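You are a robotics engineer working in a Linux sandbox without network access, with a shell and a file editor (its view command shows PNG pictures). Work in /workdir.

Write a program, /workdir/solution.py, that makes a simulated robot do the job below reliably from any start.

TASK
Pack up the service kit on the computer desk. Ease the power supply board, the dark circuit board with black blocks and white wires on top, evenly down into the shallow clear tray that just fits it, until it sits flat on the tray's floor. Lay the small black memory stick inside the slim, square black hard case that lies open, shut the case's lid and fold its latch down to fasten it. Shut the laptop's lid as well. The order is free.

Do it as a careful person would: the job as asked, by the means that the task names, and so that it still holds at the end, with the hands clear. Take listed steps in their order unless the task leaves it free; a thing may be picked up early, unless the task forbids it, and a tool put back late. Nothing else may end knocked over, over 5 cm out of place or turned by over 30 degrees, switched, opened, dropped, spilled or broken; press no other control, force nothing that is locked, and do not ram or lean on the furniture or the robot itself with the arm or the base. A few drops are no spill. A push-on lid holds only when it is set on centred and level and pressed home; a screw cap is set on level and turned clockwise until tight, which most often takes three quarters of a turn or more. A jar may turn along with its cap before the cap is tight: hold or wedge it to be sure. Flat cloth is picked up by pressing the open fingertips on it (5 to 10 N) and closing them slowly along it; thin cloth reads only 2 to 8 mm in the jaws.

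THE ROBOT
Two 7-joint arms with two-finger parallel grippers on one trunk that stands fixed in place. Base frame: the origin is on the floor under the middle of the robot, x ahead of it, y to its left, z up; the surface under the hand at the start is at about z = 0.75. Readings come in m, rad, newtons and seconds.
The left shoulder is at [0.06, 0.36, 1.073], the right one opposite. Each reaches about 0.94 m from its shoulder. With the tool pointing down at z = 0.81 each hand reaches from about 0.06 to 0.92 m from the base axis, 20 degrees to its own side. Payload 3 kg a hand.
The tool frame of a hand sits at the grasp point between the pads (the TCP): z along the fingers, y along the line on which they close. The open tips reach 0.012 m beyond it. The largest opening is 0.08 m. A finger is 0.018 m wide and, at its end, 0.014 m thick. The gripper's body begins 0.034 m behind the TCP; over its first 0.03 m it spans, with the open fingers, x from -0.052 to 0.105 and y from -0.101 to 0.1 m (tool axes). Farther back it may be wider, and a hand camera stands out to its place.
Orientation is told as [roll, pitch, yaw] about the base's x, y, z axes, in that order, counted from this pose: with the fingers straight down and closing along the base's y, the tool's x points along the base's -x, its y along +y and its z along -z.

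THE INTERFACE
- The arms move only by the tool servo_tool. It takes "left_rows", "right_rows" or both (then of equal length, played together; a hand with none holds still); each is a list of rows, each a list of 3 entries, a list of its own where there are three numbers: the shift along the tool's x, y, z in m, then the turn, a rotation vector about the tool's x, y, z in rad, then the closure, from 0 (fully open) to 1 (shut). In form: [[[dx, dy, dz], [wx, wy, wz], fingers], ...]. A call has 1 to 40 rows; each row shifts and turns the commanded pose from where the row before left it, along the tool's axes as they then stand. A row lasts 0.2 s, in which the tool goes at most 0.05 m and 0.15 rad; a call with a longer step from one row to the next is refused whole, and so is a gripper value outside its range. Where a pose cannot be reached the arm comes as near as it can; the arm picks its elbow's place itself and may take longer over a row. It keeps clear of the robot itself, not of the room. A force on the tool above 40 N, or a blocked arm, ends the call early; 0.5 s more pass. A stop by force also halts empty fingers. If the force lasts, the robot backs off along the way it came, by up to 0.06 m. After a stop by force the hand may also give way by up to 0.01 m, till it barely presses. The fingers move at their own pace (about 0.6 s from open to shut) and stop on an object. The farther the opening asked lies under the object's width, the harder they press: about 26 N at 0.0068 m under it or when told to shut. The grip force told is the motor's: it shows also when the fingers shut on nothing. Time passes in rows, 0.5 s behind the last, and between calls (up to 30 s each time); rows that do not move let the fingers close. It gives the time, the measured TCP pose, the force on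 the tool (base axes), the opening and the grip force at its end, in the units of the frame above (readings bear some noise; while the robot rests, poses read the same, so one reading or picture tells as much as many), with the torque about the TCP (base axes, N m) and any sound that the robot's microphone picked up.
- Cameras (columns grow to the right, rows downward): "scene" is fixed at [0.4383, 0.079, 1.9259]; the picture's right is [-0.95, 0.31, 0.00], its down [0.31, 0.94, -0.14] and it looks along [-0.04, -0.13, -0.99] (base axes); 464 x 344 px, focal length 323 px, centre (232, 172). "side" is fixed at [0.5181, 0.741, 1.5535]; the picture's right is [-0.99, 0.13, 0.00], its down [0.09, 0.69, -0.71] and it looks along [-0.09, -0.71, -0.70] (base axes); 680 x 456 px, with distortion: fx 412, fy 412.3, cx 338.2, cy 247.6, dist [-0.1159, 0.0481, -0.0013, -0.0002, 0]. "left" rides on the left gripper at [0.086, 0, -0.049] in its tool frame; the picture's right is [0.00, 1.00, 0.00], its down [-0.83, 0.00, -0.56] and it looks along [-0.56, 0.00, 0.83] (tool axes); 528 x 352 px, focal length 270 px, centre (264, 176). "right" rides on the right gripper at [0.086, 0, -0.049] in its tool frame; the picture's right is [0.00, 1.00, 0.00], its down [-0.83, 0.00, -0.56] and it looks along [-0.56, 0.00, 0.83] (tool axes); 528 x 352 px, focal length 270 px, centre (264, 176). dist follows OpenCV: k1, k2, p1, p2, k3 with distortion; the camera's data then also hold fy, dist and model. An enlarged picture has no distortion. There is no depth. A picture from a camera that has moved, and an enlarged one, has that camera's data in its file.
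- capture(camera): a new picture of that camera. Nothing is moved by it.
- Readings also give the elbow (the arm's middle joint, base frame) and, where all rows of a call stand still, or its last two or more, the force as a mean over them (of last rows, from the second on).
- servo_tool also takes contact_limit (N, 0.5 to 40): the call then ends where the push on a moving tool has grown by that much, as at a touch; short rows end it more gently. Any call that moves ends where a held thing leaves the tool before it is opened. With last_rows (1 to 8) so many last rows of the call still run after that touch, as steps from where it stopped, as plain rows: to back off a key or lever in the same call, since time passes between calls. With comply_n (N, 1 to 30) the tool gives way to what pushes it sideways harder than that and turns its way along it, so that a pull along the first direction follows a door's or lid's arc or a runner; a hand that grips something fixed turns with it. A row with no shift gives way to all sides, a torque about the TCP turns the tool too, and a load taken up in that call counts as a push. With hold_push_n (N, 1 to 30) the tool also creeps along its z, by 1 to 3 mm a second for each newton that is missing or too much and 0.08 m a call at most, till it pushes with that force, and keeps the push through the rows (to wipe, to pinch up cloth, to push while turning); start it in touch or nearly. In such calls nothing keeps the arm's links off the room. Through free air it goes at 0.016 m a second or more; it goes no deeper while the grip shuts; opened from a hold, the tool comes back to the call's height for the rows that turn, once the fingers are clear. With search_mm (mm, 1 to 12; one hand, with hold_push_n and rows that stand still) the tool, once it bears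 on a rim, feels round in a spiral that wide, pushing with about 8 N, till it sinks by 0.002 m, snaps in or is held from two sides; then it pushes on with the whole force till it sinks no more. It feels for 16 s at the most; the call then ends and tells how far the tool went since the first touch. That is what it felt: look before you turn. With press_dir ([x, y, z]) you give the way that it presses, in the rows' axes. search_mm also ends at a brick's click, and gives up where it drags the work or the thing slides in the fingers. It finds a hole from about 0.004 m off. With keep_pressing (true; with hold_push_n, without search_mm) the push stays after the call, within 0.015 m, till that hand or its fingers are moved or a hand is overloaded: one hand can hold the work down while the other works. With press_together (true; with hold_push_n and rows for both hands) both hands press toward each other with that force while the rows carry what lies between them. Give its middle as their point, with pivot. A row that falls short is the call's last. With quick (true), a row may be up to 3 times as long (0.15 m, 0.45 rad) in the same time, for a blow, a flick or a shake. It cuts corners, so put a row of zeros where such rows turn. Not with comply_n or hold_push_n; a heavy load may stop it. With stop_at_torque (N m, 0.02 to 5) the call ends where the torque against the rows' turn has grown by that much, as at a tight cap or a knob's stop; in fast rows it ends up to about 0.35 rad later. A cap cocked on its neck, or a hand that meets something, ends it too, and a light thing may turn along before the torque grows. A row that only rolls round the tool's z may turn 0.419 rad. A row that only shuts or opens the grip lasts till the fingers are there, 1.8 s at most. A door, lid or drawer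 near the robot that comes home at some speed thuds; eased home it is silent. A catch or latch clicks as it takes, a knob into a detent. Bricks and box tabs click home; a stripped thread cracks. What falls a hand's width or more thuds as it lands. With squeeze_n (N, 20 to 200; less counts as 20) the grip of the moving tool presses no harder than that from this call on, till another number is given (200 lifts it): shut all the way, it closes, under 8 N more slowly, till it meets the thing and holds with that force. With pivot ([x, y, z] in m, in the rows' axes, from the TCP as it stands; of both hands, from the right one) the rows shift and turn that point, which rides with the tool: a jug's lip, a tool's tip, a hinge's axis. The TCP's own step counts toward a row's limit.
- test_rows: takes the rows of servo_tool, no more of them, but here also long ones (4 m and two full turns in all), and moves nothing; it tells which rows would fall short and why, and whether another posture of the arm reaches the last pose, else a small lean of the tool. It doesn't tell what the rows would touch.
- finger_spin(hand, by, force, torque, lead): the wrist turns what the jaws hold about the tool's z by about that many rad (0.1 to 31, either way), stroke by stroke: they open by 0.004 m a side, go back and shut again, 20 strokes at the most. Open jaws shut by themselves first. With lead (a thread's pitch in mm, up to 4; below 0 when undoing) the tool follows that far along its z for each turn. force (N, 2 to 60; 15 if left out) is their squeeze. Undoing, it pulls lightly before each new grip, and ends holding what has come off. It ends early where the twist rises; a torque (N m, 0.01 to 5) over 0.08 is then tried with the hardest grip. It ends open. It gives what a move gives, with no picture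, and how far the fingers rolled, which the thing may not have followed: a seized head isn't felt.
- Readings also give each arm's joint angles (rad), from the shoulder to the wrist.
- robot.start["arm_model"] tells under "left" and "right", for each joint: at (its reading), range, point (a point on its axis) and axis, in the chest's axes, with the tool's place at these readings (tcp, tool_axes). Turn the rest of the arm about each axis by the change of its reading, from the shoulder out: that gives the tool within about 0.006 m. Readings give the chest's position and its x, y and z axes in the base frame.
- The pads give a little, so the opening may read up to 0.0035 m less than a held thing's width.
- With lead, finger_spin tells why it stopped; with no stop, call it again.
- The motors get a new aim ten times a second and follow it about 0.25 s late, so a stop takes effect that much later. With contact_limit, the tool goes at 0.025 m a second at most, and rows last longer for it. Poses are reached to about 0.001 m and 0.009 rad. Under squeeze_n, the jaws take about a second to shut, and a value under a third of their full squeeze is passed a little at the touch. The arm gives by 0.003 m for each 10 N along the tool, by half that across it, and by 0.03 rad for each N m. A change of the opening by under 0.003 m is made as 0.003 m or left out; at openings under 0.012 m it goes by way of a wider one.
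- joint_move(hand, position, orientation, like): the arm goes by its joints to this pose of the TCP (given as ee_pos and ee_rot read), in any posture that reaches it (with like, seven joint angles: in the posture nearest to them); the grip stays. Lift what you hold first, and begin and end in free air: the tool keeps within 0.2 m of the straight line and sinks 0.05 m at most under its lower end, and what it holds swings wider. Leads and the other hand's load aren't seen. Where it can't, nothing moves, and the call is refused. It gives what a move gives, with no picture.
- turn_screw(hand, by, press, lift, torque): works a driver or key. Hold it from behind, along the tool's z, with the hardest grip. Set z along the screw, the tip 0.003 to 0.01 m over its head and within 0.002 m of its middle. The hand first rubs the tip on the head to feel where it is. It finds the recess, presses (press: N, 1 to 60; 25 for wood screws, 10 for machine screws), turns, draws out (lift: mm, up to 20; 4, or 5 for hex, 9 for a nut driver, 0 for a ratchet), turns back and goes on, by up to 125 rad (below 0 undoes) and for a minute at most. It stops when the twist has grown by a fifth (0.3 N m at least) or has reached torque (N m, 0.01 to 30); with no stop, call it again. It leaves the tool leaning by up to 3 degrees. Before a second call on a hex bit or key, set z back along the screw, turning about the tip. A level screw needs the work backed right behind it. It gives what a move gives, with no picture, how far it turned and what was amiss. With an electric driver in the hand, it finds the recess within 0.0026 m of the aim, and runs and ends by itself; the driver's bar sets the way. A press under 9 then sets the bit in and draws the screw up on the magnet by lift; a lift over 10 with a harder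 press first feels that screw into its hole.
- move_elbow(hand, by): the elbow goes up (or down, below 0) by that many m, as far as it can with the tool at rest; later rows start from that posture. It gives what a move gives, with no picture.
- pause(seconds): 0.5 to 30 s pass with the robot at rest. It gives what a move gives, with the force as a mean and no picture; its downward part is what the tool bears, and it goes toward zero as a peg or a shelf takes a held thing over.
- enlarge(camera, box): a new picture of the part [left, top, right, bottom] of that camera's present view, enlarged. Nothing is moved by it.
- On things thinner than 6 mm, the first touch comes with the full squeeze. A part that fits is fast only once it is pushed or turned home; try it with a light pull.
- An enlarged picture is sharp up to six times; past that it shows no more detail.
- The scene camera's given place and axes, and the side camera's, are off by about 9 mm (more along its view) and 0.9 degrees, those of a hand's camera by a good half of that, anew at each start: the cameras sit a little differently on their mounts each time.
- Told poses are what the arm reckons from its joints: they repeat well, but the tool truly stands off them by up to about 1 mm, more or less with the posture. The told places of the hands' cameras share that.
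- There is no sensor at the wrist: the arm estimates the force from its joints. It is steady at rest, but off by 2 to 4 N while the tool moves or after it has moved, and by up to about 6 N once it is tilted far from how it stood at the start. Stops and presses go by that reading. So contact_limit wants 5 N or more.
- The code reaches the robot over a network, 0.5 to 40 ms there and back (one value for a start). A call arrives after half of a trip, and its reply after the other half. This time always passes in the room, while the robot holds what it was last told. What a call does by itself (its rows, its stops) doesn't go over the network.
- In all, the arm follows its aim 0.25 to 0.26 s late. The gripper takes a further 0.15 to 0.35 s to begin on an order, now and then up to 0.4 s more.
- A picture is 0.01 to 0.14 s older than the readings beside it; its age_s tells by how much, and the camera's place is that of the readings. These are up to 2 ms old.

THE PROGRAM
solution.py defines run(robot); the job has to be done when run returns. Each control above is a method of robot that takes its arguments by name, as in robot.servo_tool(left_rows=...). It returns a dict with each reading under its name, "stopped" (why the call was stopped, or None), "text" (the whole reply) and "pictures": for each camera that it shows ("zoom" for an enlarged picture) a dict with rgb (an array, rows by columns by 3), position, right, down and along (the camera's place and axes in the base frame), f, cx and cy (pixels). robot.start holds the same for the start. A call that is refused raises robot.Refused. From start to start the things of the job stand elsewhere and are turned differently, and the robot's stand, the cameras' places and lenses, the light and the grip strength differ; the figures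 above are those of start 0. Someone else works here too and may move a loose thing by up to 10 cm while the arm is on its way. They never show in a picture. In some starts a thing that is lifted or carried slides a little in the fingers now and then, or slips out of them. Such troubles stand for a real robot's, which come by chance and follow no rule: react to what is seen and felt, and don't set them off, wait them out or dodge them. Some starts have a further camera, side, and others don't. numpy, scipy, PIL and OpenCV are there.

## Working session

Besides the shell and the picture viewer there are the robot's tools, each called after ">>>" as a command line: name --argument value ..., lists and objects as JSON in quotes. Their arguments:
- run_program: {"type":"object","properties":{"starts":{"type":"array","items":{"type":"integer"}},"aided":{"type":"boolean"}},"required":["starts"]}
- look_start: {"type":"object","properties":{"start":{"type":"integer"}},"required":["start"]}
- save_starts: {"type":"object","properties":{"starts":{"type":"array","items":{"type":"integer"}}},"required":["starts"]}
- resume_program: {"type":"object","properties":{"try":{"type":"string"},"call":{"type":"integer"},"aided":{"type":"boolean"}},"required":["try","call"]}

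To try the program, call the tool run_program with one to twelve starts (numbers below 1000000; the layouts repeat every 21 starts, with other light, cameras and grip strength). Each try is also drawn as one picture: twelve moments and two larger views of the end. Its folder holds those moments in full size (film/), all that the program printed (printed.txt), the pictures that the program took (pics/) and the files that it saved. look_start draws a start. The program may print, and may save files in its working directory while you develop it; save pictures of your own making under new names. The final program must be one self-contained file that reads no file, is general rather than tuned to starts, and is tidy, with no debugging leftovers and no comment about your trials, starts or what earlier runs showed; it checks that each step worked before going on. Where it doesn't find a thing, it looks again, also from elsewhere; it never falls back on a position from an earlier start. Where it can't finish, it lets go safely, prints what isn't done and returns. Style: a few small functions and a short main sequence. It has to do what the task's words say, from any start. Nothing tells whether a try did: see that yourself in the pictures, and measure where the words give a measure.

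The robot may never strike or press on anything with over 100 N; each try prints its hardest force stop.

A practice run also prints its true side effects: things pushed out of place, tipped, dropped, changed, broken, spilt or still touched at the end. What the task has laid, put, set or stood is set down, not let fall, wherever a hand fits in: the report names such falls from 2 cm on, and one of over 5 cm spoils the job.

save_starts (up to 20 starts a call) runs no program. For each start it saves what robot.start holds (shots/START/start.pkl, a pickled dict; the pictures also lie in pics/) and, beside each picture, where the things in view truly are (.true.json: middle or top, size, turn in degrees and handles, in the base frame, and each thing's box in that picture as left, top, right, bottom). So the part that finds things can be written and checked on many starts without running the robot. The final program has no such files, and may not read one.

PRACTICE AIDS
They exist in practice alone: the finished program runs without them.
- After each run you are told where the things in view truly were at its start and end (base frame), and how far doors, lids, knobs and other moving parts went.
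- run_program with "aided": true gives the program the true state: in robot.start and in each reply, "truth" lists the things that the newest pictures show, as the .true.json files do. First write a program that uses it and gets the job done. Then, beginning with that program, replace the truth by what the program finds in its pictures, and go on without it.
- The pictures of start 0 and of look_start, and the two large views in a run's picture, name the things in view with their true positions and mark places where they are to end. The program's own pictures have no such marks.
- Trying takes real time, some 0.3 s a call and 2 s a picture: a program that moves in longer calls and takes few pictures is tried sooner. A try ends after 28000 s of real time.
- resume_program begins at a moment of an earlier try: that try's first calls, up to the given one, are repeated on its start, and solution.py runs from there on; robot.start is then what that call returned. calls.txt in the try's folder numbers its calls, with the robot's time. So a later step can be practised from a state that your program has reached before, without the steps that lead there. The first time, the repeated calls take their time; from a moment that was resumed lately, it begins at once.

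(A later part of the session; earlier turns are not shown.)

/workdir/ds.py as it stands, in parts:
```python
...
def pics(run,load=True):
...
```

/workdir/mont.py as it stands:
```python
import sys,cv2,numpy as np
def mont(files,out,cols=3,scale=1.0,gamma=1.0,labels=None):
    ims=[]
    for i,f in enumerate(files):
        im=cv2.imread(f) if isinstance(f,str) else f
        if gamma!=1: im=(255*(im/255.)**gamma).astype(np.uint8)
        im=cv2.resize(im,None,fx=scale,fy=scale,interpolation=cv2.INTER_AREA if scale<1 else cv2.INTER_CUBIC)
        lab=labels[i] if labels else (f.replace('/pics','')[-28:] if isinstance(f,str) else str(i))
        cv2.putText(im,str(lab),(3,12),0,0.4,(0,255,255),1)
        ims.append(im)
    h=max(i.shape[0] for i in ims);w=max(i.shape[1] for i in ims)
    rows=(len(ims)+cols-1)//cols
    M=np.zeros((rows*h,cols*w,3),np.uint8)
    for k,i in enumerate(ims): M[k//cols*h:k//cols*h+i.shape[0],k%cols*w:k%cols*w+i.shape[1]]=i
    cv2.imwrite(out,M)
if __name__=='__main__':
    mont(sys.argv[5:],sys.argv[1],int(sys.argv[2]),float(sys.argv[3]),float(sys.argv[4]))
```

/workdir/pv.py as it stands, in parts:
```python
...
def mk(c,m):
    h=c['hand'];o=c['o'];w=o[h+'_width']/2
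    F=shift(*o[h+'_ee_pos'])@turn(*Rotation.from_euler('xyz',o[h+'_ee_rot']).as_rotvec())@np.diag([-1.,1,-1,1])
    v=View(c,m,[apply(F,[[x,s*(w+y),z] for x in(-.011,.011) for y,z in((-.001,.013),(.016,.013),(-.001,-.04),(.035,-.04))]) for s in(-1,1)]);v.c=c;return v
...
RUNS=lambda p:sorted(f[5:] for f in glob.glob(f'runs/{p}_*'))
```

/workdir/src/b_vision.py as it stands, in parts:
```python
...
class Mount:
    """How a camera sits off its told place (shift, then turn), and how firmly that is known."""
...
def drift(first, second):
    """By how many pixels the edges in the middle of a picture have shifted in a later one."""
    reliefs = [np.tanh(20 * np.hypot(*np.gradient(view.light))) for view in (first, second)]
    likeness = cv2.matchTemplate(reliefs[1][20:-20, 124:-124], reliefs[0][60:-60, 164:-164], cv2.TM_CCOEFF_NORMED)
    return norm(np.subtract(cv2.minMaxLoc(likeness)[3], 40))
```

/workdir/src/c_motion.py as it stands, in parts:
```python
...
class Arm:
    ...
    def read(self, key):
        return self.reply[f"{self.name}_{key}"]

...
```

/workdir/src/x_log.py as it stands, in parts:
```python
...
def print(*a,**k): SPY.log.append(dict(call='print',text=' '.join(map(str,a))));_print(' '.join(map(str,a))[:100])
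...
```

>>> run_program --starts '[4,5,6,7,8,9,17,34,39,52,19,2]' --aided true

```text
start 4: the program ran to its end; ended at 1202 s after 1072 calls; force stops 0; side effects: none; picture: runs/014_start4/film.png
truly, at the start (base frame, m): power supply board middle [0.479, -0.334, 0.774], turned 53.0 degrees; parts tray top [0.697, -0.389, 0.754], turned -110.0 degrees; memory stick middle [0.436, 0.422, 0.754], turned -85.0 degrees; hard tool wallet middle [0.437, -0.151, 0.761], turned 177.0 degrees; hard tool wallet lid middle [0.433, -0.245, 0.834], turned to 110.0 degrees (shut 0.0, open 110.0); hard tool wallet latch middle [0.431, -0.272, 0.905], turned to 80.0 degrees (shut 0.0, open 80.0); laptop lid middle [0.67, 0.15, 0.887], turned to 101.0 degrees (shut 0.0, open 125.0); sheet of notes middle [0.755, 0.181, 1.334], its own corners [[0.691, 0.286, 1.3], [0.691, 0.076, 1.3], [0.832, 0.076, 1.341], [0.832, 0.286, 1.341]], 92% lying open; black cable pouch middle [0.848, 0.093, 1.178], turned -90.0 degrees; oil bottle middle [0.79, 0.25, 1.176], turned -90.0 degrees; lacquer can middle [0.775, 0.032, 1.449], turned -140.0 degrees; black box file middle [0.865, -0.015, 1.216], turned -90.0 degrees; small glue bottle middle [0.77, 0.322, 1.156], turned -90.0 degrees; cream box middle [0.83, 0.11, 0.981], turned -90.0 degrees; small speaker middle [0.86, -0.014, 1.021], turned -90.0 degrees; flux remover can middle [0.871, 0.141, 1.431], turned -130.0 degrees
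truly, at the end (base frame, m): power supply board middle [0.46, -0.311, 0.774], turned 53.0 degrees; parts tray top [0.697, -0.389, 0.754], turned -110.0 degrees; memory stick middle [0.437, -0.146, 0.758], turned 177.0 degrees; hard tool wallet middle [0.437, -0.153, 0.761], turned 177.0 degrees; hard tool wallet lid middle [0.437, -0.155, 0.776], turned to -0.0 degrees (shut 0.0, open 110.0); hard tool wallet latch middle [0.44, -0.084, 0.768], turned to 0.1 degrees (shut 0.0, open 80.0); laptop lid middle [0.534, 0.15, 0.775], turned to -0.0 degrees (shut 0.0, open 125.0); small glue bottle middle [0.77, 0.322, 1.156], turned -90.0 degrees; small white cap middle [0.455, 0.338, 0.757], turned -90.0 degrees; yellow ruler middle [0.445, 0.384, 0.751], turned -80.0 degrees; white mains lead hank middle [0.686, 0.47, 0.894], turned -90.0 degrees; grey screwdriver middle [0.463, 0.576, 0.732], turned -30.0 degrees
truly, parts that move: hard tool wallet lid turns from 0 (shut) to 110 (open) degrees: 110 at the start, -0 to 110 on the way, -0 at the end; hard tool wallet latch turns from 0 (shut) to 80 (open) degrees: 80 at the start, 0.1 to 80 on the way, 0.1 at the end; laptop lid turns from 0 (shut) to 125 (open) degrees: 101 at the start, -0 to 101 on the way, -0 at the end; laptop power button slides from 0 (shut) to 2 (open) mm: -0 at the start, -0 to 0.2 on the way, 0.2 at the end
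seat_board: the board slid in the fingers
seat_board: the board slid in the fingers
seat_board: the board slid in the fingers
seat_board: the board slid in the fingers
seat_board: the board slid in the fingers
seat_board: the board slid in the fingers
seat_board: the board slid in the fingers
seat_board: the board slid in the fingers
seat_board: the board slid in the fingers
seat_board: the board slid in the fingers
seat_board: the board slid in the fingers
seat_board: the board slid in the fingers
Not done: seat the board

start 5: the program ran to its end; ended at 638 s after 501 calls; force stops 0; side effects: none; picture: runs/014_start5/film.png
truly, at the start (base frame, m): power supply board middle [0.622, -0.578, 0.774], turned 173.0 degrees; parts tray top [0.83, -0.284, 0.754], turned 145.0 degrees; memory stick middle [0.519, 0.103, 0.754], turned 157.0 degrees; hard tool wallet middle [0.597, -0.364, 0.761], turned 129.0 degrees; hard tool wallet lid middle [0.523, -0.422, 0.834], turned to 110.0 degrees (shut 0.0, open 110.0); hard tool wallet latch middle [0.502, -0.439, 0.905], turned to 80.0 degrees (shut 0.0, open 80.0); laptop lid middle [0.82, 0.05, 0.887], turned to 101.0 degrees (shut 0.0, open 125.0); laptop middle [0.694, 0.05, 0.761], turned -90.0 degrees; sheet of notes middle [0.905, 0.081, 1.334], its own corners [[0.841, 0.186, 1.3], [0.841, -0.024, 1.3], [0.982, -0.024, 1.341], [0.982, 0.186, 1.341]], 92% lying open; cream box middle [0.98, 0.01, 0.981], turned -90.0 degrees; washer tin middle [0.94, 0.19, 0.976], turned -90.0 degrees
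truly, at the end (base frame, m): power supply board middle [0.828, -0.285, 0.778], turned 145.0 degrees; parts tray top [0.83, -0.284, 0.754], turned 145.0 degrees; memory stick middle [0.598, -0.36, 0.758], turned 99.0 degrees; hard tool wallet middle [0.596, -0.364, 0.761], turned 129.0 degrees; hard tool wallet lid middle [0.594, -0.365, 0.776], turned to -0.0 degrees (shut 0.0, open 110.0); hard tool wallet latch middle [0.65, -0.321, 0.768], turned to 0.1 degrees (shut 0.0, open 80.0); laptop lid middle [0.684, 0.05, 0.775], turned to -0.0 degrees (shut 0.0, open 125.0)
truly, parts that move: hard tool wallet lid turns from 0 (shut) to 110 (open) degrees: 110 at the start, -0 to 110 on the way, -0 at the end; hard tool wallet latch turns from 0 (shut) to 80 (open) degrees: 80 at the start, 0.1 to 80 on the way, 0.1 at the end; laptop lid turns from 0 (shut) to 125 (open) degrees: 101 at the start, -0 to 101 on the way, -0 at the end; laptop power button slides from 0 (shut) to 2 (open) mm: -0 at the start, -0 to 0.2 on the way, 0.2 at the end
stow_stick: the stick is no longer where it was

start 6: the program ran to its end; ended at 579 s after 446 calls; force stops 0; side effects: none; picture: runs/014_start6/film.png
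truly, at the start (base frame, m): power supply board middle [0.412, -0.405, 0.774], turned 36.0 degrees; parts tray top [0.66, -0.337, 0.754], turned -120.0 degrees; memory stick middle [0.521, 0.342, 0.754], turned -75.0 degrees; hard tool wallet middle [0.521, -0.14, 0.761], turned -151.0 degrees; hard tool wallet lid middle [0.566, -0.222, 0.834], turned to 110.0 degrees (shut 0.0, open 110.0); hard tool wallet latch middle [0.58, -0.246, 0.905], turned to 80.0 degrees (shut 0.0, open 80.0); laptop lid middle [0.67, 0.15, 0.887], turned to 101.0 degrees (shut 0.0, open 125.0); oil bottle middle [0.79, 0.25, 1.176], turned -90.0 degrees; sheet of notes middle [0.755, 0.181, 1.334], its own corners [[0.691, 0.286, 1.3], [0.691, 0.076, 1.3], [0.832, 0.076, 1.341], [0.832, 0.286, 1.341]], 92% lying open; small glue bottle middle [0.77, 0.322, 1.156], turned -90.0 degrees; black cable pouch middle [0.848, 0.093, 1.178], turned -90.0 degrees; washer tin middle [0.79, 0.29, 0.976], turned -90.0 degrees; cream box middle [0.83, 0.11, 0.981], turned -90.0 degrees; black box file middle [0.865, -0.015, 1.216], turned -90.0 degrees; small speaker middle [0.86, -0.014, 1.021], turned -90.0 degrees; clear parts tray middle [0.66, -0.337, 0.762], turned -120.0 degrees
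truly, at the end (base frame, m): power supply board middle [0.659, -0.336, 0.778], turned 60.0 degrees; parts tray top [0.66, -0.337, 0.754], turned -120.0 degrees; memory stick middle [0.523, -0.145, 0.758], turned -151.0 degrees; hard tool wallet middle [0.523, -0.143, 0.761], turned -151.0 degrees; hard tool wallet lid middle [0.524, -0.145, 0.776], turned to -0.0 degrees (shut 0.0, open 110.0); hard tool wallet latch middle [0.49, -0.083, 0.768], turned to 0.1 degrees (shut 0.0, open 80.0); laptop lid middle [0.534, 0.15, 0.775], turned to -0.0 degrees (shut 0.0, open 125.0); small glue bottle middle [0.77, 0.322, 1.156], turned -90.0 degrees; small white cap middle [0.455, 0.338, 0.757], turned -90.0 degrees; yellow ruler middle [0.445, 0.378, 0.751], turned -80.0 degrees; white mains lead hank middle [0.686, 0.47, 0.894], turned -90.0 degrees
truly, parts that move: hard tool wallet lid turns from 0 (shut) to 110 (open) degrees: 110 at the start, -0 to 110 on the way, -0 at the end; hard tool wallet latch turns from 0 (shut) to 80 (open) degrees: 80 at the start, 0.1 to 80 on the way, 0.1 at the end; laptop lid turns from 0 (shut) to 125 (open) degrees: 101 at the start, -0 to 101 on the way, -0 at the end; laptop power button slides from 0 (shut) to 2 (open) mm: -0 at the start, -0 to 0.2 on the way, 0.2 at the end
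stow_stick: the hand has no room at the stick

start 7: the program ran to its end; ended at 488 s after 380 calls; force stops 0; side effects: none; picture: runs/014_start7/film.png
truly, at the start (base frame, m): power supply board middle [0.459, -0.478, 0.774], turned -110.0 degrees; parts tray top [0.733, -0.466, 0.754], turned -123.0 degrees; memory stick middle [0.47, 0.38, 0.754], turned 149.0 degrees; hard tool wallet middle [0.73, -0.24, 0.761], turned -107.0 degrees; hard tool wallet lid middle [0.82, -0.267, 0.834], turned to 110.0 degrees (shut 0.0, open 110.0); hard tool wallet latch middle [0.846, -0.275, 0.905], turned to 80.0 degrees (shut 0.0, open 80.0); laptop lid middle [0.72, 0.1, 0.887], turned to 101.0 degrees (shut 0.0, open 125.0); sheet of notes middle [0.805, 0.131, 1.334], its own corners [[0.741, 0.236, 1.3], [0.741, 0.026, 1.3], [0.882, 0.026, 1.341], [0.882, 0.236, 1.341]], 92% lying open; oil bottle middle [0.84, 0.2, 1.176], turned -90.0 degrees; small glue bottle middle [0.82, 0.272, 1.156], turned -90.0 degrees; black cable pouch middle [0.898, 0.043, 1.178], turned -90.0 degrees; lacquer can middle [0.825, -0.018, 1.449], turned -140.0 degrees; black box file middle [0.915, -0.065, 1.216], turned -90.0 degrees; washer tin middle [0.84, 0.24, 0.976], turned -90.0 degrees; cream box middle [0.88, 0.06, 0.981], turned -90.0 degrees; flux remover can middle [0.921, 0.091, 1.431], turned -130.0 degrees
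truly, at the end (base frame, m): power supply board middle [0.732, -0.465, 0.778], turned -123.0 degrees; parts tray top [0.733, -0.466, 0.754], turned -123.0 degrees; memory stick middle [0.714, -0.24, 0.758], turned -76.0 degrees; hard tool wallet middle [0.732, -0.241, 0.761], turned -107.0 degrees; hard tool wallet lid middle [0.734, -0.242, 0.776], turned to -0.0 degrees (shut 0.0, open 110.0); hard tool wallet latch middle [0.666, -0.222, 0.768], turned to 0.1 degrees (shut 0.0, open 80.0); laptop lid middle [0.584, 0.1, 0.775], turned to -0.0 degrees (shut 0.0, open 125.0); red screwdriver middle [0.465, 0.57, 0.747], turned -90.0 degrees; long red screwdriver middle [0.512, 0.57, 0.734], turned -60.0 degrees; grey screwdriver middle [0.513, 0.526, 0.732], turned -30.0 degrees; yellow ruler middle [0.495, 0.328, 0.751], turned -80.0 degrees
truly, parts that move: hard tool wallet lid turns from 0 (shut) to 110 (open) degrees: 110 at the start, -0 to 110 on the way, -0 at the end; hard tool wallet latch turns from 0 (shut) to 80 (open) degrees: 80 at the start, 0.1 to 80 on the way, 0.1 at the end; laptop lid turns from 0 (shut) to 125 (open) degrees: 101 at the start, -0 to 101 on the way, -0 at the end; laptop power button slides from 0 (shut) to 2 (open) mm: -0 at the start, -0 to 0.2 on the way, 0.2 at the end

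start 8: the program ran to its end; ended at 495 s after 382 calls; force stops 0; side effects: none; picture: runs/014_start8/film.png
truly, at the start (base frame, m): power supply board middle [0.402, -0.19, 0.774], turned -49.0 degrees; parts tray top [0.476, -0.411, 0.754], turned 124.0 degrees; memory stick middle [0.38, 0.414, 0.754], turned -58.0 degrees; hard tool wallet middle [0.64, -0.194, 0.761], turned -4.0 degrees; hard tool wallet lid middle [0.646, -0.101, 0.834], turned to 110.0 degrees (shut 0.0, open 110.0); hard tool wallet latch middle [0.648, -0.073, 0.905], turned to 80.0 degrees (shut 0.0, open 80.0); laptop lid middle [0.62, 0.15, 0.887], turned to 101.0 degrees (shut 0.0, open 125.0); oil bottle middle [0.74, 0.25, 1.176], turned -90.0 degrees; small glue bottle middle [0.72, 0.322, 1.156], turned -90.0 degrees; sheet of notes middle [0.705, 0.181, 1.334], its own corners [[0.641, 0.286, 1.3], [0.641, 0.076, 1.3], [0.782, 0.076, 1.341], [0.782, 0.286, 1.341]], 92% lying open; black cable pouch middle [0.798, 0.093, 1.178], turned -90.0 degrees; washer tin middle [0.74, 0.29, 0.976], turned -90.0 degrees; cream box middle [0.78, 0.11, 0.981], turned -90.0 degrees; black box file middle [0.815, -0.015, 1.216], turned -90.0 degrees; laptop middle [0.494, 0.15, 0.761], turned -90.0 degrees; small speaker middle [0.81, -0.014, 1.021], turned -90.0 degrees
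truly, at the end (base frame, m): power supply board middle [0.473, -0.413, 0.778], turned -56.0 degrees; parts tray top [0.476, -0.411, 0.754], turned 124.0 degrees; memory stick middle [0.64, -0.188, 0.758], turned -4.0 degrees; hard tool wallet middle [0.64, -0.192, 0.761], turned -4.0 degrees; hard tool wallet lid middle [0.64, -0.19, 0.776], turned to -0.0 degrees (shut 0.0, open 110.0); hard tool wallet latch middle [0.635, -0.261, 0.768], turned to 0.1 degrees (shut 0.0, open 80.0); laptop lid middle [0.484, 0.15, 0.775], turned to -0.0 degrees (shut 0.0, open 125.0); small glue bottle middle [0.72, 0.322, 1.156], turned -90.0 degrees; white mains lead hank middle [0.636, 0.47, 0.894], turned -90.0 degrees; oil bottle middle [0.74, 0.25, 1.176], turned -90.0 degrees; small white cap middle [0.405, 0.338, 0.757], turned -90.0 degrees; yellow ruler middle [0.395, 0.378, 0.751], turned -80.0 degrees; clear parts tray middle [0.476, -0.411, 0.762], turned 124.0 degrees; black mains lead hank middle [0.673, 0.47, 0.894], turned -90.0 degrees; black socket driver middle [0.459, 0.532, 0.744], turned -90.0 degrees; sheet of notes middle [0.705, 0.181, 1.334], its own corners [[0.641, 0.286, 1.3], [0.641, 0.076, 1.3], [0.782, 0.076, 1.341], [0.782, 0.286, 1.341]], 92% lying open
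truly, parts that move: hard tool wallet lid turns from 0 (shut) to 110 (open) degrees: 110 at the start, -0 to 110 on the way, -0 at the end; hard tool wallet latch turns from 0 (shut) to 80 (open) degrees: 80 at the start, 0.1 to 80 on the way, 0.1 at the end; laptop lid turns from 0 (shut) to 125 (open) degrees: 101 at the start, -0 to 101 on the way, -0 at the end; laptop power button slides from 0 (shut) to 2 (open) mm: -0 at the start, -0 to 0.2 on the way, 0.2 at the end

start 9: the program ran to its end; ended at 414 s after 312 calls; force stops 0; side effects: none; picture: runs/014_start9/film.png
truly, at the start (base frame, m): power supply board middle [0.516, -0.49, 0.774], turned -124.0 degrees; parts tray top [0.772, -0.217, 0.754], turned 156.0 degrees; memory stick middle [0.425, 0.253, 0.754], turned 3.0 degrees; hard tool wallet middle [0.519, -0.178, 0.761], turned -102.0 degrees; hard tool wallet lid middle [0.611, -0.197, 0.834], turned to 110.0 degrees (shut 0.0, open 110.0); hard tool wallet latch middle [0.637, -0.203, 0.905], turned to 80.0 degrees (shut 0.0, open 80.0); laptop lid middle [0.72, 0.15, 0.887], turned to 101.0 degrees (shut 0.0, open 125.0); sheet of notes middle [0.805, 0.181, 1.334], its own corners [[0.741, 0.286, 1.3], [0.741, 0.076, 1.3], [0.882, 0.076, 1.341], [0.882, 0.286, 1.341]], 92% lying open; oil bottle middle [0.84, 0.25, 1.176], turned -90.0 degrees; black cable pouch middle [0.899, 0.093, 1.178], turned -90.0 degrees; small glue bottle middle [0.82, 0.322, 1.156], turned -90.0 degrees; black box file middle [0.915, -0.015, 1.216], turned -90.0 degrees; lacquer can middle [0.825, 0.032, 1.449], turned -140.0 degrees; cream box middle [0.88, 0.11, 0.981], turned -90.0 degrees; small speaker middle [0.91,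 -0.014, 1.021], turned -90.0 degrees; washer tin middle [0.84, 0.29, 0.976], turned -90.0 degrees
truly, at the end (base frame, m): power supply board middle [0.773, -0.218, 0.778], turned -24.0 degrees; parts tray top [0.772, -0.217, 0.754], turned 156.0 degrees; memory stick middle [0.507, -0.179, 0.758], turned -72.0 degrees; hard tool wallet middle [0.523, -0.179, 0.761], turned -102.0 degrees; hard tool wallet lid middle [0.525, -0.179, 0.776], turned to -0.0 degrees (shut 0.0, open 110.0); hard tool wallet latch middle [0.455, -0.164, 0.768], turned to 0.0 degrees (shut 0.0, open 80.0); laptop lid middle [0.585, 0.15, 0.775], turned to -0.0 degrees (shut 0.0, open 125.0); small white cap middle [0.505, 0.338, 0.757], turned -90.0 degrees; yellow ruler middle [0.495, 0.378, 0.751], turned -80.0 degrees
truly, parts that move: hard tool wallet lid turns from 0 (shut) to 110 (open) degrees: 110 at the start, -0 to 110 on the way, -0 at the end; hard tool wallet latch turns from 0 (shut) to 80 (open) degrees: 80 at the start, 0 to 80 on the way, 0 at the end; laptop lid turns from 0 (shut) to 125 (open) degrees: 101 at the start, -0 to 101 on the way, -0 at the end; laptop power button slides from 0 (shut) to 2 (open) mm: -0 at the start, -0 to 0.2 on the way, 0.2 at the end

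start 17: the program ran to its end; ended at 531 s after 393 calls; force stops 0; side effects: none; picture: runs/014_start17/film.png
truly, at the start (base frame, m): power supply board middle [0.551, -0.348, 0.774], turned -136.0 degrees; parts tray top [0.803, -0.471, 0.754], turned -118.0 degrees; memory stick middle [0.564, 0.44, 0.754], turned 116.0 degrees; hard tool wallet middle [0.742, -0.25, 0.761], turned 9.0 degrees; hard tool wallet lid middle [0.727, -0.158, 0.834], turned to 110.0 degrees (shut 0.0, open 110.0); hard tool wallet latch middle [0.723, -0.13, 0.905], turned to 80.0 degrees (shut 0.0, open 80.0); laptop lid middle [0.77, 0.15, 0.887], turned to 101.0 degrees (shut 0.0, open 125.0); oil bottle middle [0.89, 0.25, 1.176], turned -90.0 degrees; small glue bottle middle [0.87, 0.322, 1.156], turned -90.0 degrees; sheet of notes middle [0.855, 0.181, 1.334], its own corners [[0.791, 0.286, 1.3], [0.791, 0.076, 1.3], [0.932, 0.076, 1.341], [0.932, 0.286, 1.341]], 92% lying open; black cable pouch middle [0.948, 0.093, 1.178], turned -90.0 degrees; washer tin middle [0.89, 0.29, 0.976], turned -90.0 degrees; cream box middle [0.93, 0.11, 0.981], turned -90.0 degrees; black box file middle [0.965, -0.015, 1.216], turned -90.0 degrees; small speaker middle [0.96, -0.014, 1.021], turned -90.0 degrees; laptop middle [0.644, 0.15, 0.761], turned -90.0 degrees
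truly, at the end (base frame, m): power supply board middle [0.796, -0.469, 0.778], turned 62.0 degrees; parts tray top [0.794, -0.471, 0.754], turned -118.0 degrees; memory stick middle [0.745, -0.246, 0.758], turned 9.0 degrees; hard tool wallet middle [0.743, -0.248, 0.761], turned 9.0 degrees; hard tool wallet lid middle [0.742, -0.246, 0.776], turned to -0.0 degrees (shut 0.0, open 110.0); hard tool wallet latch middle [0.754, -0.317, 0.768], turned to 0.1 degrees (shut 0.0, open 80.0); laptop lid middle [0.634, 0.15, 0.775], turned to -0.0 degrees (shut 0.0, open 125.0)
truly, parts that move: hard tool wallet lid turns from 0 (shut) to 110 (open) degrees: 110 at the start, -0 to 110 on the way, -0 at the end; hard tool wallet latch turns from 0 (shut) to 80 (open) degrees: 80 at the start, 0.1 to 80 on the way, 0.1 at the end; laptop lid turns from 0 (shut) to 125 (open) degrees: 101 at the start, -0 to 101 on the way, -0 at the end; laptop power button slides from 0 (shut) to 2 (open) mm: -0 at the start, -0 to 0.2 on the way, 0.2 at the end

start 34: the program ran to its end; ended at 555 s after 413 calls; force stops 0; side effects: none; picture: runs/014_start34/film.png
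truly, at the start (base frame, m): power supply board middle [0.446, -0.427, 0.774], turned -102.0 degrees; parts tray top [0.695, -0.3, 0.754], turned -8.0 degrees; memory stick middle [0.382, 0.303, 0.754], turned 171.0 degrees; hard tool wallet middle [0.459, -0.237, 0.761], turned -14.0 degrees; hard tool wallet lid middle [0.481, -0.146, 0.834], turned to 110.0 degrees (shut 0.0, open 110.0); hard tool wallet latch middle [0.487, -0.119, 0.905], turned to 80.0 degrees (shut 0.0, open 80.0); laptop lid middle [0.67, 0.15, 0.887], turned to 101.0 degrees (shut 0.0, open 125.0); sheet of notes middle [0.755, 0.181, 1.334], its own corners [[0.691, 0.286, 1.3], [0.691, 0.076, 1.3], [0.832, 0.076, 1.341], [0.832, 0.286, 1.341]], 92% lying open; oil bottle middle [0.79, 0.25, 1.176], turned -90.0 degrees; small glue bottle middle [0.77, 0.322, 1.156], turned -90.0 degrees; black cable pouch middle [0.848, 0.093, 1.178], turned -90.0 degrees; lacquer can middle [0.775, 0.032, 1.449], turned -140.0 degrees; black box file middle [0.865, -0.015, 1.216], turned -90.0 degrees; washer tin middle [0.79, 0.29, 0.976], turned -90.0 degrees; cream box middle [0.83, 0.11, 0.981], turned -90.0 degrees; flux remover can middle [0.871, 0.141, 1.431], turned -130.0 degrees
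truly, at the end (base frame, m): power supply board middle [0.698, -0.3, 0.778], turned 172.0 degrees; parts tray top [0.695, -0.3, 0.754], turned -8.0 degrees; memory stick middle [0.462, -0.229, 0.758], turned 167.0 degrees; hard tool wallet middle [0.459, -0.235, 0.761], turned -14.0 degrees; hard tool wallet lid middle [0.46, -0.233, 0.776], turned to -0.0 degrees (shut 0.0, open 110.0); hard tool wallet latch middle [0.443, -0.302, 0.768], turned to 0.1 degrees (shut 0.0, open 80.0); laptop lid middle [0.534, 0.15, 0.775], turned to -0.0 degrees (shut 0.0, open 125.0); small glue bottle middle [0.77, 0.322, 1.156], turned -90.0 degrees; small white cap middle [0.455, 0.338, 0.757], turned -90.0 degrees; yellow ruler middle [0.445, 0.378, 0.751], turned -80.0 degrees; white mains lead hank middle [0.686, 0.47, 0.894], turned -90.0 degrees; grey screwdriver middle [0.463, 0.576, 0.732], turned -30.0 degrees
truly, parts that move: hard tool wallet lid turns from 0 (shut) to 110 (open) degrees: 110 at the start, -0 to 110 on the way, -0 at the end; hard tool wallet latch turns from 0 (shut) to 80 (open) degrees: 80 at the start, 0.1 to 80 on the way, 0.1 at the end; laptop lid turns from 0 (shut) to 125 (open) degrees: 101 at the start, -0 to 101 on the way, -0 at the end; laptop power button slides from 0 (shut) to 2 (open) mm: -0 at the start, -0 to 0.2 on the way, 0.2 at the end
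stow_stick: the stick is no longer where it was

start 39: the program ran to its end; ended at 937 s after 837 calls; force stops 0; side effects: none; picture: runs/014_start39/film.png
truly, at the start (base frame, m): power supply board middle [0.514, -0.439, 0.774], turned -81.0 degrees; parts tray top [0.742, -0.438, 0.754], turned -162.0 degrees; memory stick middle [0.524, 0.425, 0.754], turned -66.0 degrees; hard tool wallet middle [0.602, -0.118, 0.761], turned -180.0 degrees; hard tool wallet lid middle [0.602, -0.212, 0.834], turned to 110.0 degrees (shut 0.0, open 110.0); hard tool wallet latch middle [0.602, -0.239, 0.905], turned to 80.0 degrees (shut 0.0, open 80.0); laptop lid middle [0.72, 0.15, 0.887], turned to 101.0 degrees (shut 0.0, open 125.0); sheet of notes middle [0.805, 0.181, 1.334], its own corners [[0.741, 0.286, 1.3], [0.741, 0.076, 1.3], [0.882, 0.076, 1.341], [0.882, 0.286, 1.341]], 92% lying open; oil bottle middle [0.84, 0.25, 1.176], turned -90.0 degrees; small glue bottle middle [0.82, 0.322, 1.156], turned -90.0 degrees; black cable pouch middle [0.899, 0.093, 1.178], turned -90.0 degrees; washer tin middle [0.84, 0.29, 0.976], turned -90.0 degrees; lacquer can middle [0.825, 0.032, 1.449], turned -140.0 degrees; cream box middle [0.88, 0.11, 0.981], turned -90.0 degrees; flux remover can middle [0.921, 0.141, 1.431], turned -130.0 degrees; black box file middle [0.915, -0.015, 1.216], turned -90.0 degrees
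truly, at the end (base frame, m): power supply board middle [0.742, -0.438, 0.778], turned -162.0 degrees; parts tray top [0.742, -0.438, 0.754], turned -162.0 degrees; memory stick middle [0.603, -0.124, 0.758], turned -180.0 degrees; hard tool wallet middle [0.603, -0.12, 0.761], turned -180.0 degrees; hard tool wallet lid middle [0.603, -0.122, 0.776], turned to -0.0 degrees (shut 0.0, open 110.0); hard tool wallet latch middle [0.602, -0.051, 0.768], turned to 0.0 degrees (shut 0.0, open 80.0); laptop lid middle [0.585, 0.15, 0.775], turned to -0.0 degrees (shut 0.0, open 125.0); small white cap middle [0.505, 0.338, 0.757], turned -90.0 degrees; yellow ruler middle [0.495, 0.378, 0.751], turned -80.0 degrees
truly, parts that move: hard tool wallet lid turns from 0 (shut) to 110 (open) degrees: 110 at the start, -0 to 110 on the way, -0 at the end; hard tool wallet latch turns from 0 (shut) to 80 (open) degrees: 80 at the start, 0 to 80 on the way, 0 at the end; laptop lid turns from 0 (shut) to 125 (open) degrees: 101 at the start, -0 to 101 on the way, -0 at the end; laptop power button slides from 0 (shut) to 2 (open) mm: -0 at the start, -0 to 0.2 on the way, 0.2 at the end
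seat_board: the board slipped out of the fingers
seat_board: the board does not sit flat in the tray
seat_board: the hand has no room at the tray
seat_board: the hand has no room at the tray
seat_board: the hand has no room at the tray
seat_board: the hand has no room at the tray
seat_board: the hand has no room at the tray
seat_board: the hand has no room at the tray
seat_board: the hand has no room at the tray
seat_board: the hand has no room at the tray
seat_board: the hand has no room at the tray
seat_board: the hand has no room at the tray
Not done: seat the board

start 52: the program ran to its end; ended at 514 s after 393 calls; force stops 1, the hardest at 40 N; side effects: none; picture: runs/014_start52/film.png
truly, at the start (base frame, m): power supply board middle [0.411, -0.372, 0.774], turned -141.0 degrees; parts tray top [0.681, -0.426, 0.754], turned 154.0 degrees; memory stick middle [0.371, 0.203, 0.754], turned -15.0 degrees; hard tool wallet middle [0.612, -0.167, 0.761], turned 21.0 degrees; hard tool wallet lid middle [0.578, -0.079, 0.834], turned to 110.0 degrees (shut 0.0, open 110.0); hard tool wallet latch middle [0.568, -0.054, 0.905], turned to 80.0 degrees (shut 0.0, open 80.0); laptop lid middle [0.67, 0.15, 0.887], turned to 101.0 degrees (shut 0.0, open 125.0); sheet of notes middle [0.755, 0.181, 1.334], its own corners [[0.691, 0.286, 1.3], [0.691, 0.076, 1.3], [0.832, 0.076, 1.341], [0.832, 0.286, 1.341]], 92% lying open; oil bottle middle [0.79, 0.25, 1.176], turned -90.0 degrees; small glue bottle middle [0.77, 0.322, 1.156], turned -90.0 degrees; black cable pouch middle [0.849, 0.093, 1.178], turned -90.0 degrees; washer tin middle [0.79, 0.29, 0.976], turned -90.0 degrees; cream box middle [0.83, 0.11, 0.981], turned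 -90.0 degrees; lacquer can middle [0.775, 0.032, 1.449], turned -140.0 degrees; black box file middle [0.865, -0.015, 1.216], turned -90.0 degrees; flux remover can middle [0.871, 0.141, 1.431], turned -130.0 degrees
truly, at the end (base frame, m): power supply board middle [0.681, -0.427, 0.778], turned 155.0 degrees; parts tray top [0.681, -0.426, 0.754], turned 154.0 degrees; memory stick middle [0.609, -0.163, 0.758], turned -159.0 degrees; hard tool wallet middle [0.612, -0.167, 0.761], turned 21.0 degrees; hard tool wallet lid middle [0.611, -0.165, 0.776], turned to -0.0 degrees (shut 0.0, open 110.0); hard tool wallet latch middle [0.637, -0.231, 0.768], turned to 0.1 degrees (shut 0.0, open 80.0); laptop lid middle [0.535, 0.15, 0.775], turned to -0.0 degrees (shut 0.0, open 125.0); small glue bottle middle [0.77, 0.322, 1.156], turned -90.0 degrees; small white cap middle [0.455, 0.338, 0.757], turned -90.0 degrees; yellow ruler middle [0.445, 0.378, 0.751], turned -80.0 degrees; white mains lead hank middle [0.686, 0.47, 0.894], turned -90.0 degrees; grey screwdriver middle [0.463, 0.576, 0.732], turned -30.0 degrees
truly, parts that move: hard tool wallet lid turns from 0 (shut) to 110 (open) degrees: 110 at the start, -0 to 110 on the way, -0 at the end; hard tool wallet latch turns from 0 (shut) to 80 (open) degrees: 80 at the start, 0.1 to 80 on the way, 0.1 at the end; laptop lid turns from 0 (shut) to 125 (open) degrees: 101 at the start, -0 to 101 on the way, -0 at the end; laptop power button slides from 0 (shut) to 2 (open) mm: -0 at the start, -0 to 0.2 on the way, 0.2 at the end
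stow_stick: the stick slipped out of the fingers

start 19: the program ran to its end; ended at 488 s after 349 calls; force stops 0; side effects: none; picture: runs/014_start19/film.png
truly, at the start (base frame, m): power supply board middle [0.691, -0.384, 0.774], turned -180.0 degrees; parts tray top [0.731, -0.201, 0.754], turned 51.0 degrees; memory stick middle [0.489, 0.365, 0.754], turned 128.0 degrees; hard tool wallet middle [0.486, -0.156, 0.761], turned 5.0 degrees; hard tool wallet lid middle [0.478, -0.063, 0.834], turned to 110.0 degrees (shut 0.0, open 110.0); hard tool wallet latch middle [0.476, -0.035, 0.905], turned to 80.0 degrees (shut 0.0, open 80.0); laptop lid middle [0.72, 0.1, 0.887], turned to 101.0 degrees (shut 0.0, open 125.0); sheet of notes middle [0.805, 0.131, 1.334], its own corners [[0.741, 0.236, 1.3], [0.741, 0.026, 1.3], [0.882, 0.026, 1.341], [0.882, 0.236, 1.341]], 92% lying open; oil bottle middle [0.84, 0.2, 1.176], turned -90.0 degrees; small glue bottle middle [0.82, 0.272, 1.156], turned -90.0 degrees; black cable pouch middle [0.898, 0.043, 1.178], turned -90.0 degrees; lacquer can middle [0.825, -0.018, 1.449], turned -140.0 degrees; black box file middle [0.915, -0.065, 1.216], turned -90.0 degrees; washer tin middle [0.84, 0.24, 0.976], turned -90.0 degrees; flux remover can middle [0.921, 0.091, 1.431], turned -130.0 degrees; cream box middle [0.88, 0.06, 0.981], turned -90.0 degrees
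truly, at the end (base frame, m): power supply board middle [0.732, -0.2, 0.778], turned 51.0 degrees; parts tray top [0.731, -0.201, 0.754], turned 51.0 degrees; memory stick middle [0.49, -0.169, 0.758], turned -145.0 degrees; hard tool wallet middle [0.486, -0.155, 0.761], turned 5.0 degrees; hard tool wallet lid middle [0.486, -0.153, 0.776], turned to -0.0 degrees (shut 0.0, open 110.0); hard tool wallet latch middle [0.492, -0.224, 0.768], turned to 0.1 degrees (shut 0.0, open 80.0); laptop lid middle [0.585, 0.1, 0.775], turned to -0.0 degrees (shut 0.0, open 125.0); red screwdriver middle [0.466, 0.57, 0.747], turned -90.0 degrees; long red screwdriver middle [0.513, 0.57, 0.734], turned -60.0 degrees; grey screwdriver middle [0.513, 0.526, 0.732], turned -30.0 degrees; yellow ruler middle [0.495, 0.328, 0.751], turned -80.0 degrees
truly, parts that move: hard tool wallet lid turns from 0 (shut) to 110 (open) degrees: 110 at the start, -0 to 110 on the way, -0 at the end; hard tool wallet latch turns from 0 (shut) to 80 (open) degrees: 80 at the start, 0.1 to 80 on the way, 0.1 at the end; laptop lid turns from 0 (shut) to 125 (open) degrees: 101 at the start, -0 to 101 on the way, -0 at the end; laptop power button slides from 0 (shut) to 2 (open) mm: -0 at the start, -0 to 0.2 on the way, 0.2 at the end
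stow_stick: the case does not lie open

start 2: the program ran to its end; ended at 448 s after 323 calls; force stops 0; side effects: none; picture: runs/014_start2/film.png
truly, at the start (base frame, m): power supply board middle [0.512, -0.443, 0.774], turned 125.0 degrees; parts tray top [0.688, -0.528, 0.754], turned -112.0 degrees; memory stick middle [0.431, 0.376, 0.754], turned -12.0 degrees; hard tool wallet middle [0.535, -0.226, 0.761], turned 9.0 degrees; hard tool wallet lid middle [0.521, -0.133, 0.834], turned to 110.0 degrees (shut 0.0, open 110.0); hard tool wallet latch middle [0.517, -0.106, 0.905], turned to 80.0 degrees (shut 0.0, open 80.0); laptop lid middle [0.67, 0.1, 0.887], turned to 101.0 degrees (shut 0.0, open 125.0); sheet of notes middle [0.755, 0.131, 1.334], its own corners [[0.691, 0.236, 1.3], [0.691, 0.026, 1.3], [0.832, 0.026, 1.341], [0.832, 0.236, 1.341]], 92% lying open; oil bottle middle [0.79, 0.2, 1.176], turned -90.0 degrees; black cable pouch middle [0.848, 0.043, 1.178], turned -90.0 degrees; washer tin middle [0.79, 0.24, 0.976], turned -90.0 degrees; lacquer can middle [0.775, -0.018, 1.449], turned -140.0 degrees; cream box middle [0.83, 0.06, 0.981], turned -90.0 degrees; black box file middle [0.865, -0.065, 1.216], turned -90.0 degrees; laptop middle [0.544, 0.1, 0.761], turned -90.0 degrees
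truly, at the end (base frame, m): power supply board middle [0.689, -0.526, 0.778], turned -112.0 degrees; parts tray top [0.688, -0.528, 0.754], turned -112.0 degrees; memory stick middle [0.54, -0.236, 0.758], turned -141.0 degrees; hard tool wallet middle [0.536, -0.225, 0.761], turned 9.0 degrees; hard tool wallet lid middle [0.535, -0.223, 0.776], turned to -0.0 degrees (shut 0.0, open 110.0); hard tool wallet latch middle [0.546, -0.293, 0.768], turned to 0.1 degrees (shut 0.0, open 80.0); laptop lid middle [0.534, 0.1, 0.775], turned to -0.0 degrees (shut 0.0, open 125.0); red screwdriver middle [0.415, 0.57, 0.747], turned -90.0 degrees; long red screwdriver middle [0.462, 0.57, 0.734], turned -60.0 degrees; grey screwdriver middle [0.463, 0.526, 0.732], turned -30.0 degrees; yellow ruler middle [0.445, 0.328, 0.751], turned -80.0 degrees; small white cap middle [0.455, 0.288, 0.757], turned -90.0 degrees; white mains lead hank middle [0.686, 0.42, 0.894], turned -90.0 degrees; black socket driver middle [0.509, 0.482, 0.744], turned -90.0 degrees; short black lead middle [0.458, 0.465, 0.749], turned -90.0 degrees
truly, parts that move: hard tool wallet lid turns from 0 (shut) to 110 (open) degrees: 110 at the start, -0 to 110 on the way, -0 at the end; hard tool wallet latch turns from 0 (shut) to 80 (open) degrees: 80 at the start, 0.1 to 80 on the way, 0.1 at the end; laptop lid turns from 0 (shut) to 125 (open) degrees: 101 at the start, -0 to 101 on the way, -0 at the end; laptop power button slides from 0 (shut) to 2 (open) mm: -0 at the start, -0 to 0.2 on the way, 0.2 at the end
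```

```bash
cd /workdir && python3 rep.py 014; cat show.py
```

```text
2 OK elbow 197 seat -2,0 l8/86 s3/95 c3/92 b3/72 t4/74 cs2/90 conf 0.59 3.9
4 FAIL elbow 171 seat 8,-249 l6/86 s2/93 c2/80 b1/90 t1/74 cs2/96 conf 0.50 1.6
    slide 157 stick put [-1.  0.  2. -3.]
    slide 715 board pick [  0.   0. -16.   0.]
5 OK elbow 224 seat 1,2 l3/85 s2/88 c2/84 b2/77 t2/78 cs1/88 conf 0.50 1.6
6 OK elbow 170 seat -0,-1 l4/81 s2/85 c2/79 b1/85 t2/75 cs1/91 conf 0.63 2.3
7 OK elbow 203 seat -0,-1 l8/86 s3/75 c0/89 b1/89 t1/76 cs1/92 conf 0.85 2.2
8 OK elbow 176 seat 0,4 l7/85 s1/89 c3/84 b3/84 t2/83 cs2/88 conf 0.32 1.7
9 OK elbow 137 seat -1,1 l10/82 s1/86 c1/89 b2/84 t1/89 cs1/89 conf 0.63 1.1
17 OK elbow 143 seat -3,1 l6/86 s1/87 c3/94 b3/68 t2/79 cs2/93 conf 0.73 1.6
19 OK elbow 211 seat 1,-0 l1/86 s2/91 cs258/77 b1/73 t1/81 c2/60 conf 0.64 1.9
34 OK elbow 170 seat 3,0 l13/86 s1/94 c3/86 b3/75 t4/84 cs2/90 conf 0.72 1.9
39 OK elbow 150 seat 0,0 l13/86 s2/92 c0/86 b1/63 t1/80 cs0/91 conf 0.50 1.5
52 OK elbow 138 seat -0,1 l2/84 s3/93 c3/72 b1/81 t2/71 cs2/90 conf 0.50 2.4
import pickle,sys,numpy as np
NM={'case':'hard tool wallet','board':'power supply board','tray':'parts tray','stick':'memory stick'}
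def st(T,n):
    t=T.get(NM[n]);return t and (*(t.get('centre') or t['top']),t['yaw'],t.get('tilt',0))
if __name__=='__main__':
  L=pickle.load(open(f'runs/{sys.argv[1]}/log.pkl','rb'));pat=sys.argv[2] if len(sys.argv)>2 else '';prev={};k=-1
  for e in L:
    if e['call']=='fit':
        if pat and pat in s and (e['learn'] or e['who']=='confirm'): print('   fit',e['who'],e['name'],e['place'].round(4)[:3],round(np.degrees(e['place'][3]),1),e['tally'].astype(int).tolist())
        continue
    if e['call'] in('print','say'):
        if 'no room at the laptop' not in e['text']: print('   >>',e['text'].replace(chr(10),' ')[-110:])
        continue
    k+=1;o=e['o'];T=e['T'];cur={n:st(T,n) for n in NM};cur.update({n[-9:]:T[n]['now'] for n in T if 'now' in T[n]})
    if cur['tray']: cur['tray']=cur['tray'][:2]+cur['tray'][3:4]
    ch={n:v for n,v in cur.items() if prev.get(n)!=v};prev=cur;s='/'.join(x for x in e['stack'] if x not in('servo','f'))
    if pat not in s or (e['call']=='test_rows' and 'short:' not in o['text']) or (e['call']=='enlarge'): continue
    h='left' if 'left_rows' in e['args'] else 'right'
    x=''
    if e['call']=='servo_tool': x=f"{h[0]} {o[h+'_ee_pos']} y{o[h+'_ee_rot'][2]:.2f} F{o[h+'_ft_force']} w{o[h+'_width']} {(o['stopped'] or '').split(':')[-1][:24]} "+' '.join(f'{a}:{b}' for a,b in o.items() if not a.startswith(('left','right','chest')) and a not in('t','text') and not a.startswith('stopped'))
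    elif e['call']=='test_rows': x=o['text'][:90]
    else: x=e['call']
    print(k,o.get('t',''),s[-16:],x.replace(', ',' '),str(ch or '').replace(', ',' '))
```

```bash
cd /workdir && cat > t12.py <<'E'
exec(open('pv.py').read())
ims=[]
for run in RUNS('014'):
    P=[c for c in ds.pics(run) if c['tag'].endswith(('seat_board/pick/look','check_hold/look'))]
    out=[]
    for c in P:
        v=mk(c,Mount())
        if 'pick' in c['tag']: first=v
        else: out.append(round(drift(first,v),1))
    print(run,out)
    if run.endswith('start4'): ims=[c['rgb'][...,::-1] for c in P[:4]]
mont(ims,'v/a.png',2,.9,.7)
E
python3 t12.py; python3 show.py 014_start52 stow_stick | grep -n -B8 -A14 "slipped" | cut -c1-230
```

```text
014_start17 [np.float64(0.0), np.float64(0.0)]
014_start19 [np.float64(0.0), np.float64(1.0)]
014_start2 [np.float64(0.0), np.float64(1.0)]
014_start34 [np.float64(0.0), np.float64(0.0)]
014_start39 [np.float64(0.0), np.float64(0.0), np.float64(0.0)]
014_start4 [np.float64(20.0), np.float64(20.0), np.float64(21.0), np.float64(19.0), np.float64(21.0), np.float64(21.0), np.float64(16.0), np.float64(20.0), np.float64(22.0), np.float64(21.0), np.float64(23.0), np.float64(21.1)]
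014_start5 [np.float64(0.0), np.float64(0.0)]
014_start52 [np.float64(0.0), np.float64(1.0)]
014_start6 [np.float64(0.0), np.float64(1.0)]
014_start7 [np.float64(0.0), np.float64(0.0)]
014_start8 [np.float64(0.0), np.float64(0.0)]
014_start9 [np.float64(0.0), np.float64(0.0)]
68-140  _stick/pick/look capture 
69-141 191.6 _stick/pick/rise r [0.3689 0.1973 0.7803] y1.31 F[-1.9 0.6 -1.5] w0.0168  stops so far:1 the hardest at 40 N {'stick': (0.37 0.202 0.769 -15.0 0)}
70-143 214.3 oach/travel/move r [0.3816 0.1354 0.8051] y1.41 F[-1.5 -0.3 1.1] w0.0167  stops so far:1 the hardest at 40 N {'stick': (0.382 0.141 0.794 -9.0 0)}
71-144 216.2 oach/travel/move r [0.3986 0.0464 0.805] y1.57 F[-0.8 -0.4 -0.4] w0.0167  stops so far:1 the hardest at 40 N {'stick': (0.399 0.052 0.794 0.0 0)}
72-145 218.1 oach/travel/move r [0.4155 -0.0282 0.8435] y1.62 F[-0.9 0.5 -1.0] w0.0167  stops so far:1 the hardest at 40 N {'stick': (0.415 -0.023 0.833 3.0 0)}
73-146 220.1 oach/travel/move r [0.4294 -0.1061 0.8808] y1.66 F[-2.0 1.0 -0.1] w0.0167  stops so far:1 the hardest at 40 N {'stick': (0.429 -0.101 0.87 5.0 0)}
74-147 222.0 oach/travel/move r [0.4299 -0.1945 0.8805] y1.72 F[-0.6 1.2 1.5] w0.0167  stops so far:1 the hardest at 40 N {'stick': (0.429 -0.19 0.87 9.0 1)}
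75-148 223.3 oach/travel/move r [0.4515 -0.2258 0.8797] y1.77 F[-0.9 -0.9 -0.2] w0.0  the held thing left the heard:thud stops so far:1 the hardest at 40 N {'stick': (0.432 -0.232 0.758 10.0 2)}
76:   >> stow_stick: the stick slipped out of the fingers
77-150 225.4 tour/travel/move r [0.5277 -0.1767 0.9111] y2.49 F[-1.7 0.1 -0.2] w0.0  stops so far:1 the hardest at 40 N {'stick': (0.432 -0.232 0.754 10.0 0)}
78-151 227.3 tour/travel/move r [0.6046 -0.1277 0.9413] y-3.08 F[-2.9 -1.6 -0.7] w0.0  stops so far:1 the hardest at 40 N 
79-152 228.0 tour/travel/move r [0.615 -0.1202 0.946] y-2.96 F[-2.4 -1.4 -1.6] w0.0  stops so far:1 the hardest at 40 N 
80-153 229.0 k/find/tour/look pause 
81-154  k/find/tour/look capture 
82-156 231.1 tour/travel/move r [0.6136 -0.1783 0.9459] y2.46 F[-2.0 0.7 0.5] w0.0  stops so far:1 the hardest at 40 N 
83-157 232.6 tour/travel/move r [0.6124 -0.2209 0.9462] y1.85 F[-0.6 0.9 1.0] w0.0  stops so far:1 the hardest at 40 N 
84-158 233.8 ravel/tuck_elbow joint_move 
85-159 234.8 k/find/tour/look pause 
86-160  k/find/tour/look capture 
87-162 236.8 tour/travel/move r [0.6094 -0.1452 0.9466] y1.02 F[-1.2 -2.2 1.2] w0.0  stops so far:1 the hardest at 40 N 
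88-163 237.8 tour/travel/move r [0.6091 -0.1238 0.9455] y0.79 F[-0.3 -0.7 3.0] w0.0  stops so far:1 the hardest at 40 N 
89-164 238.8 k/find/tour/look pause 
90-165  k/find/tour/look capture 
```

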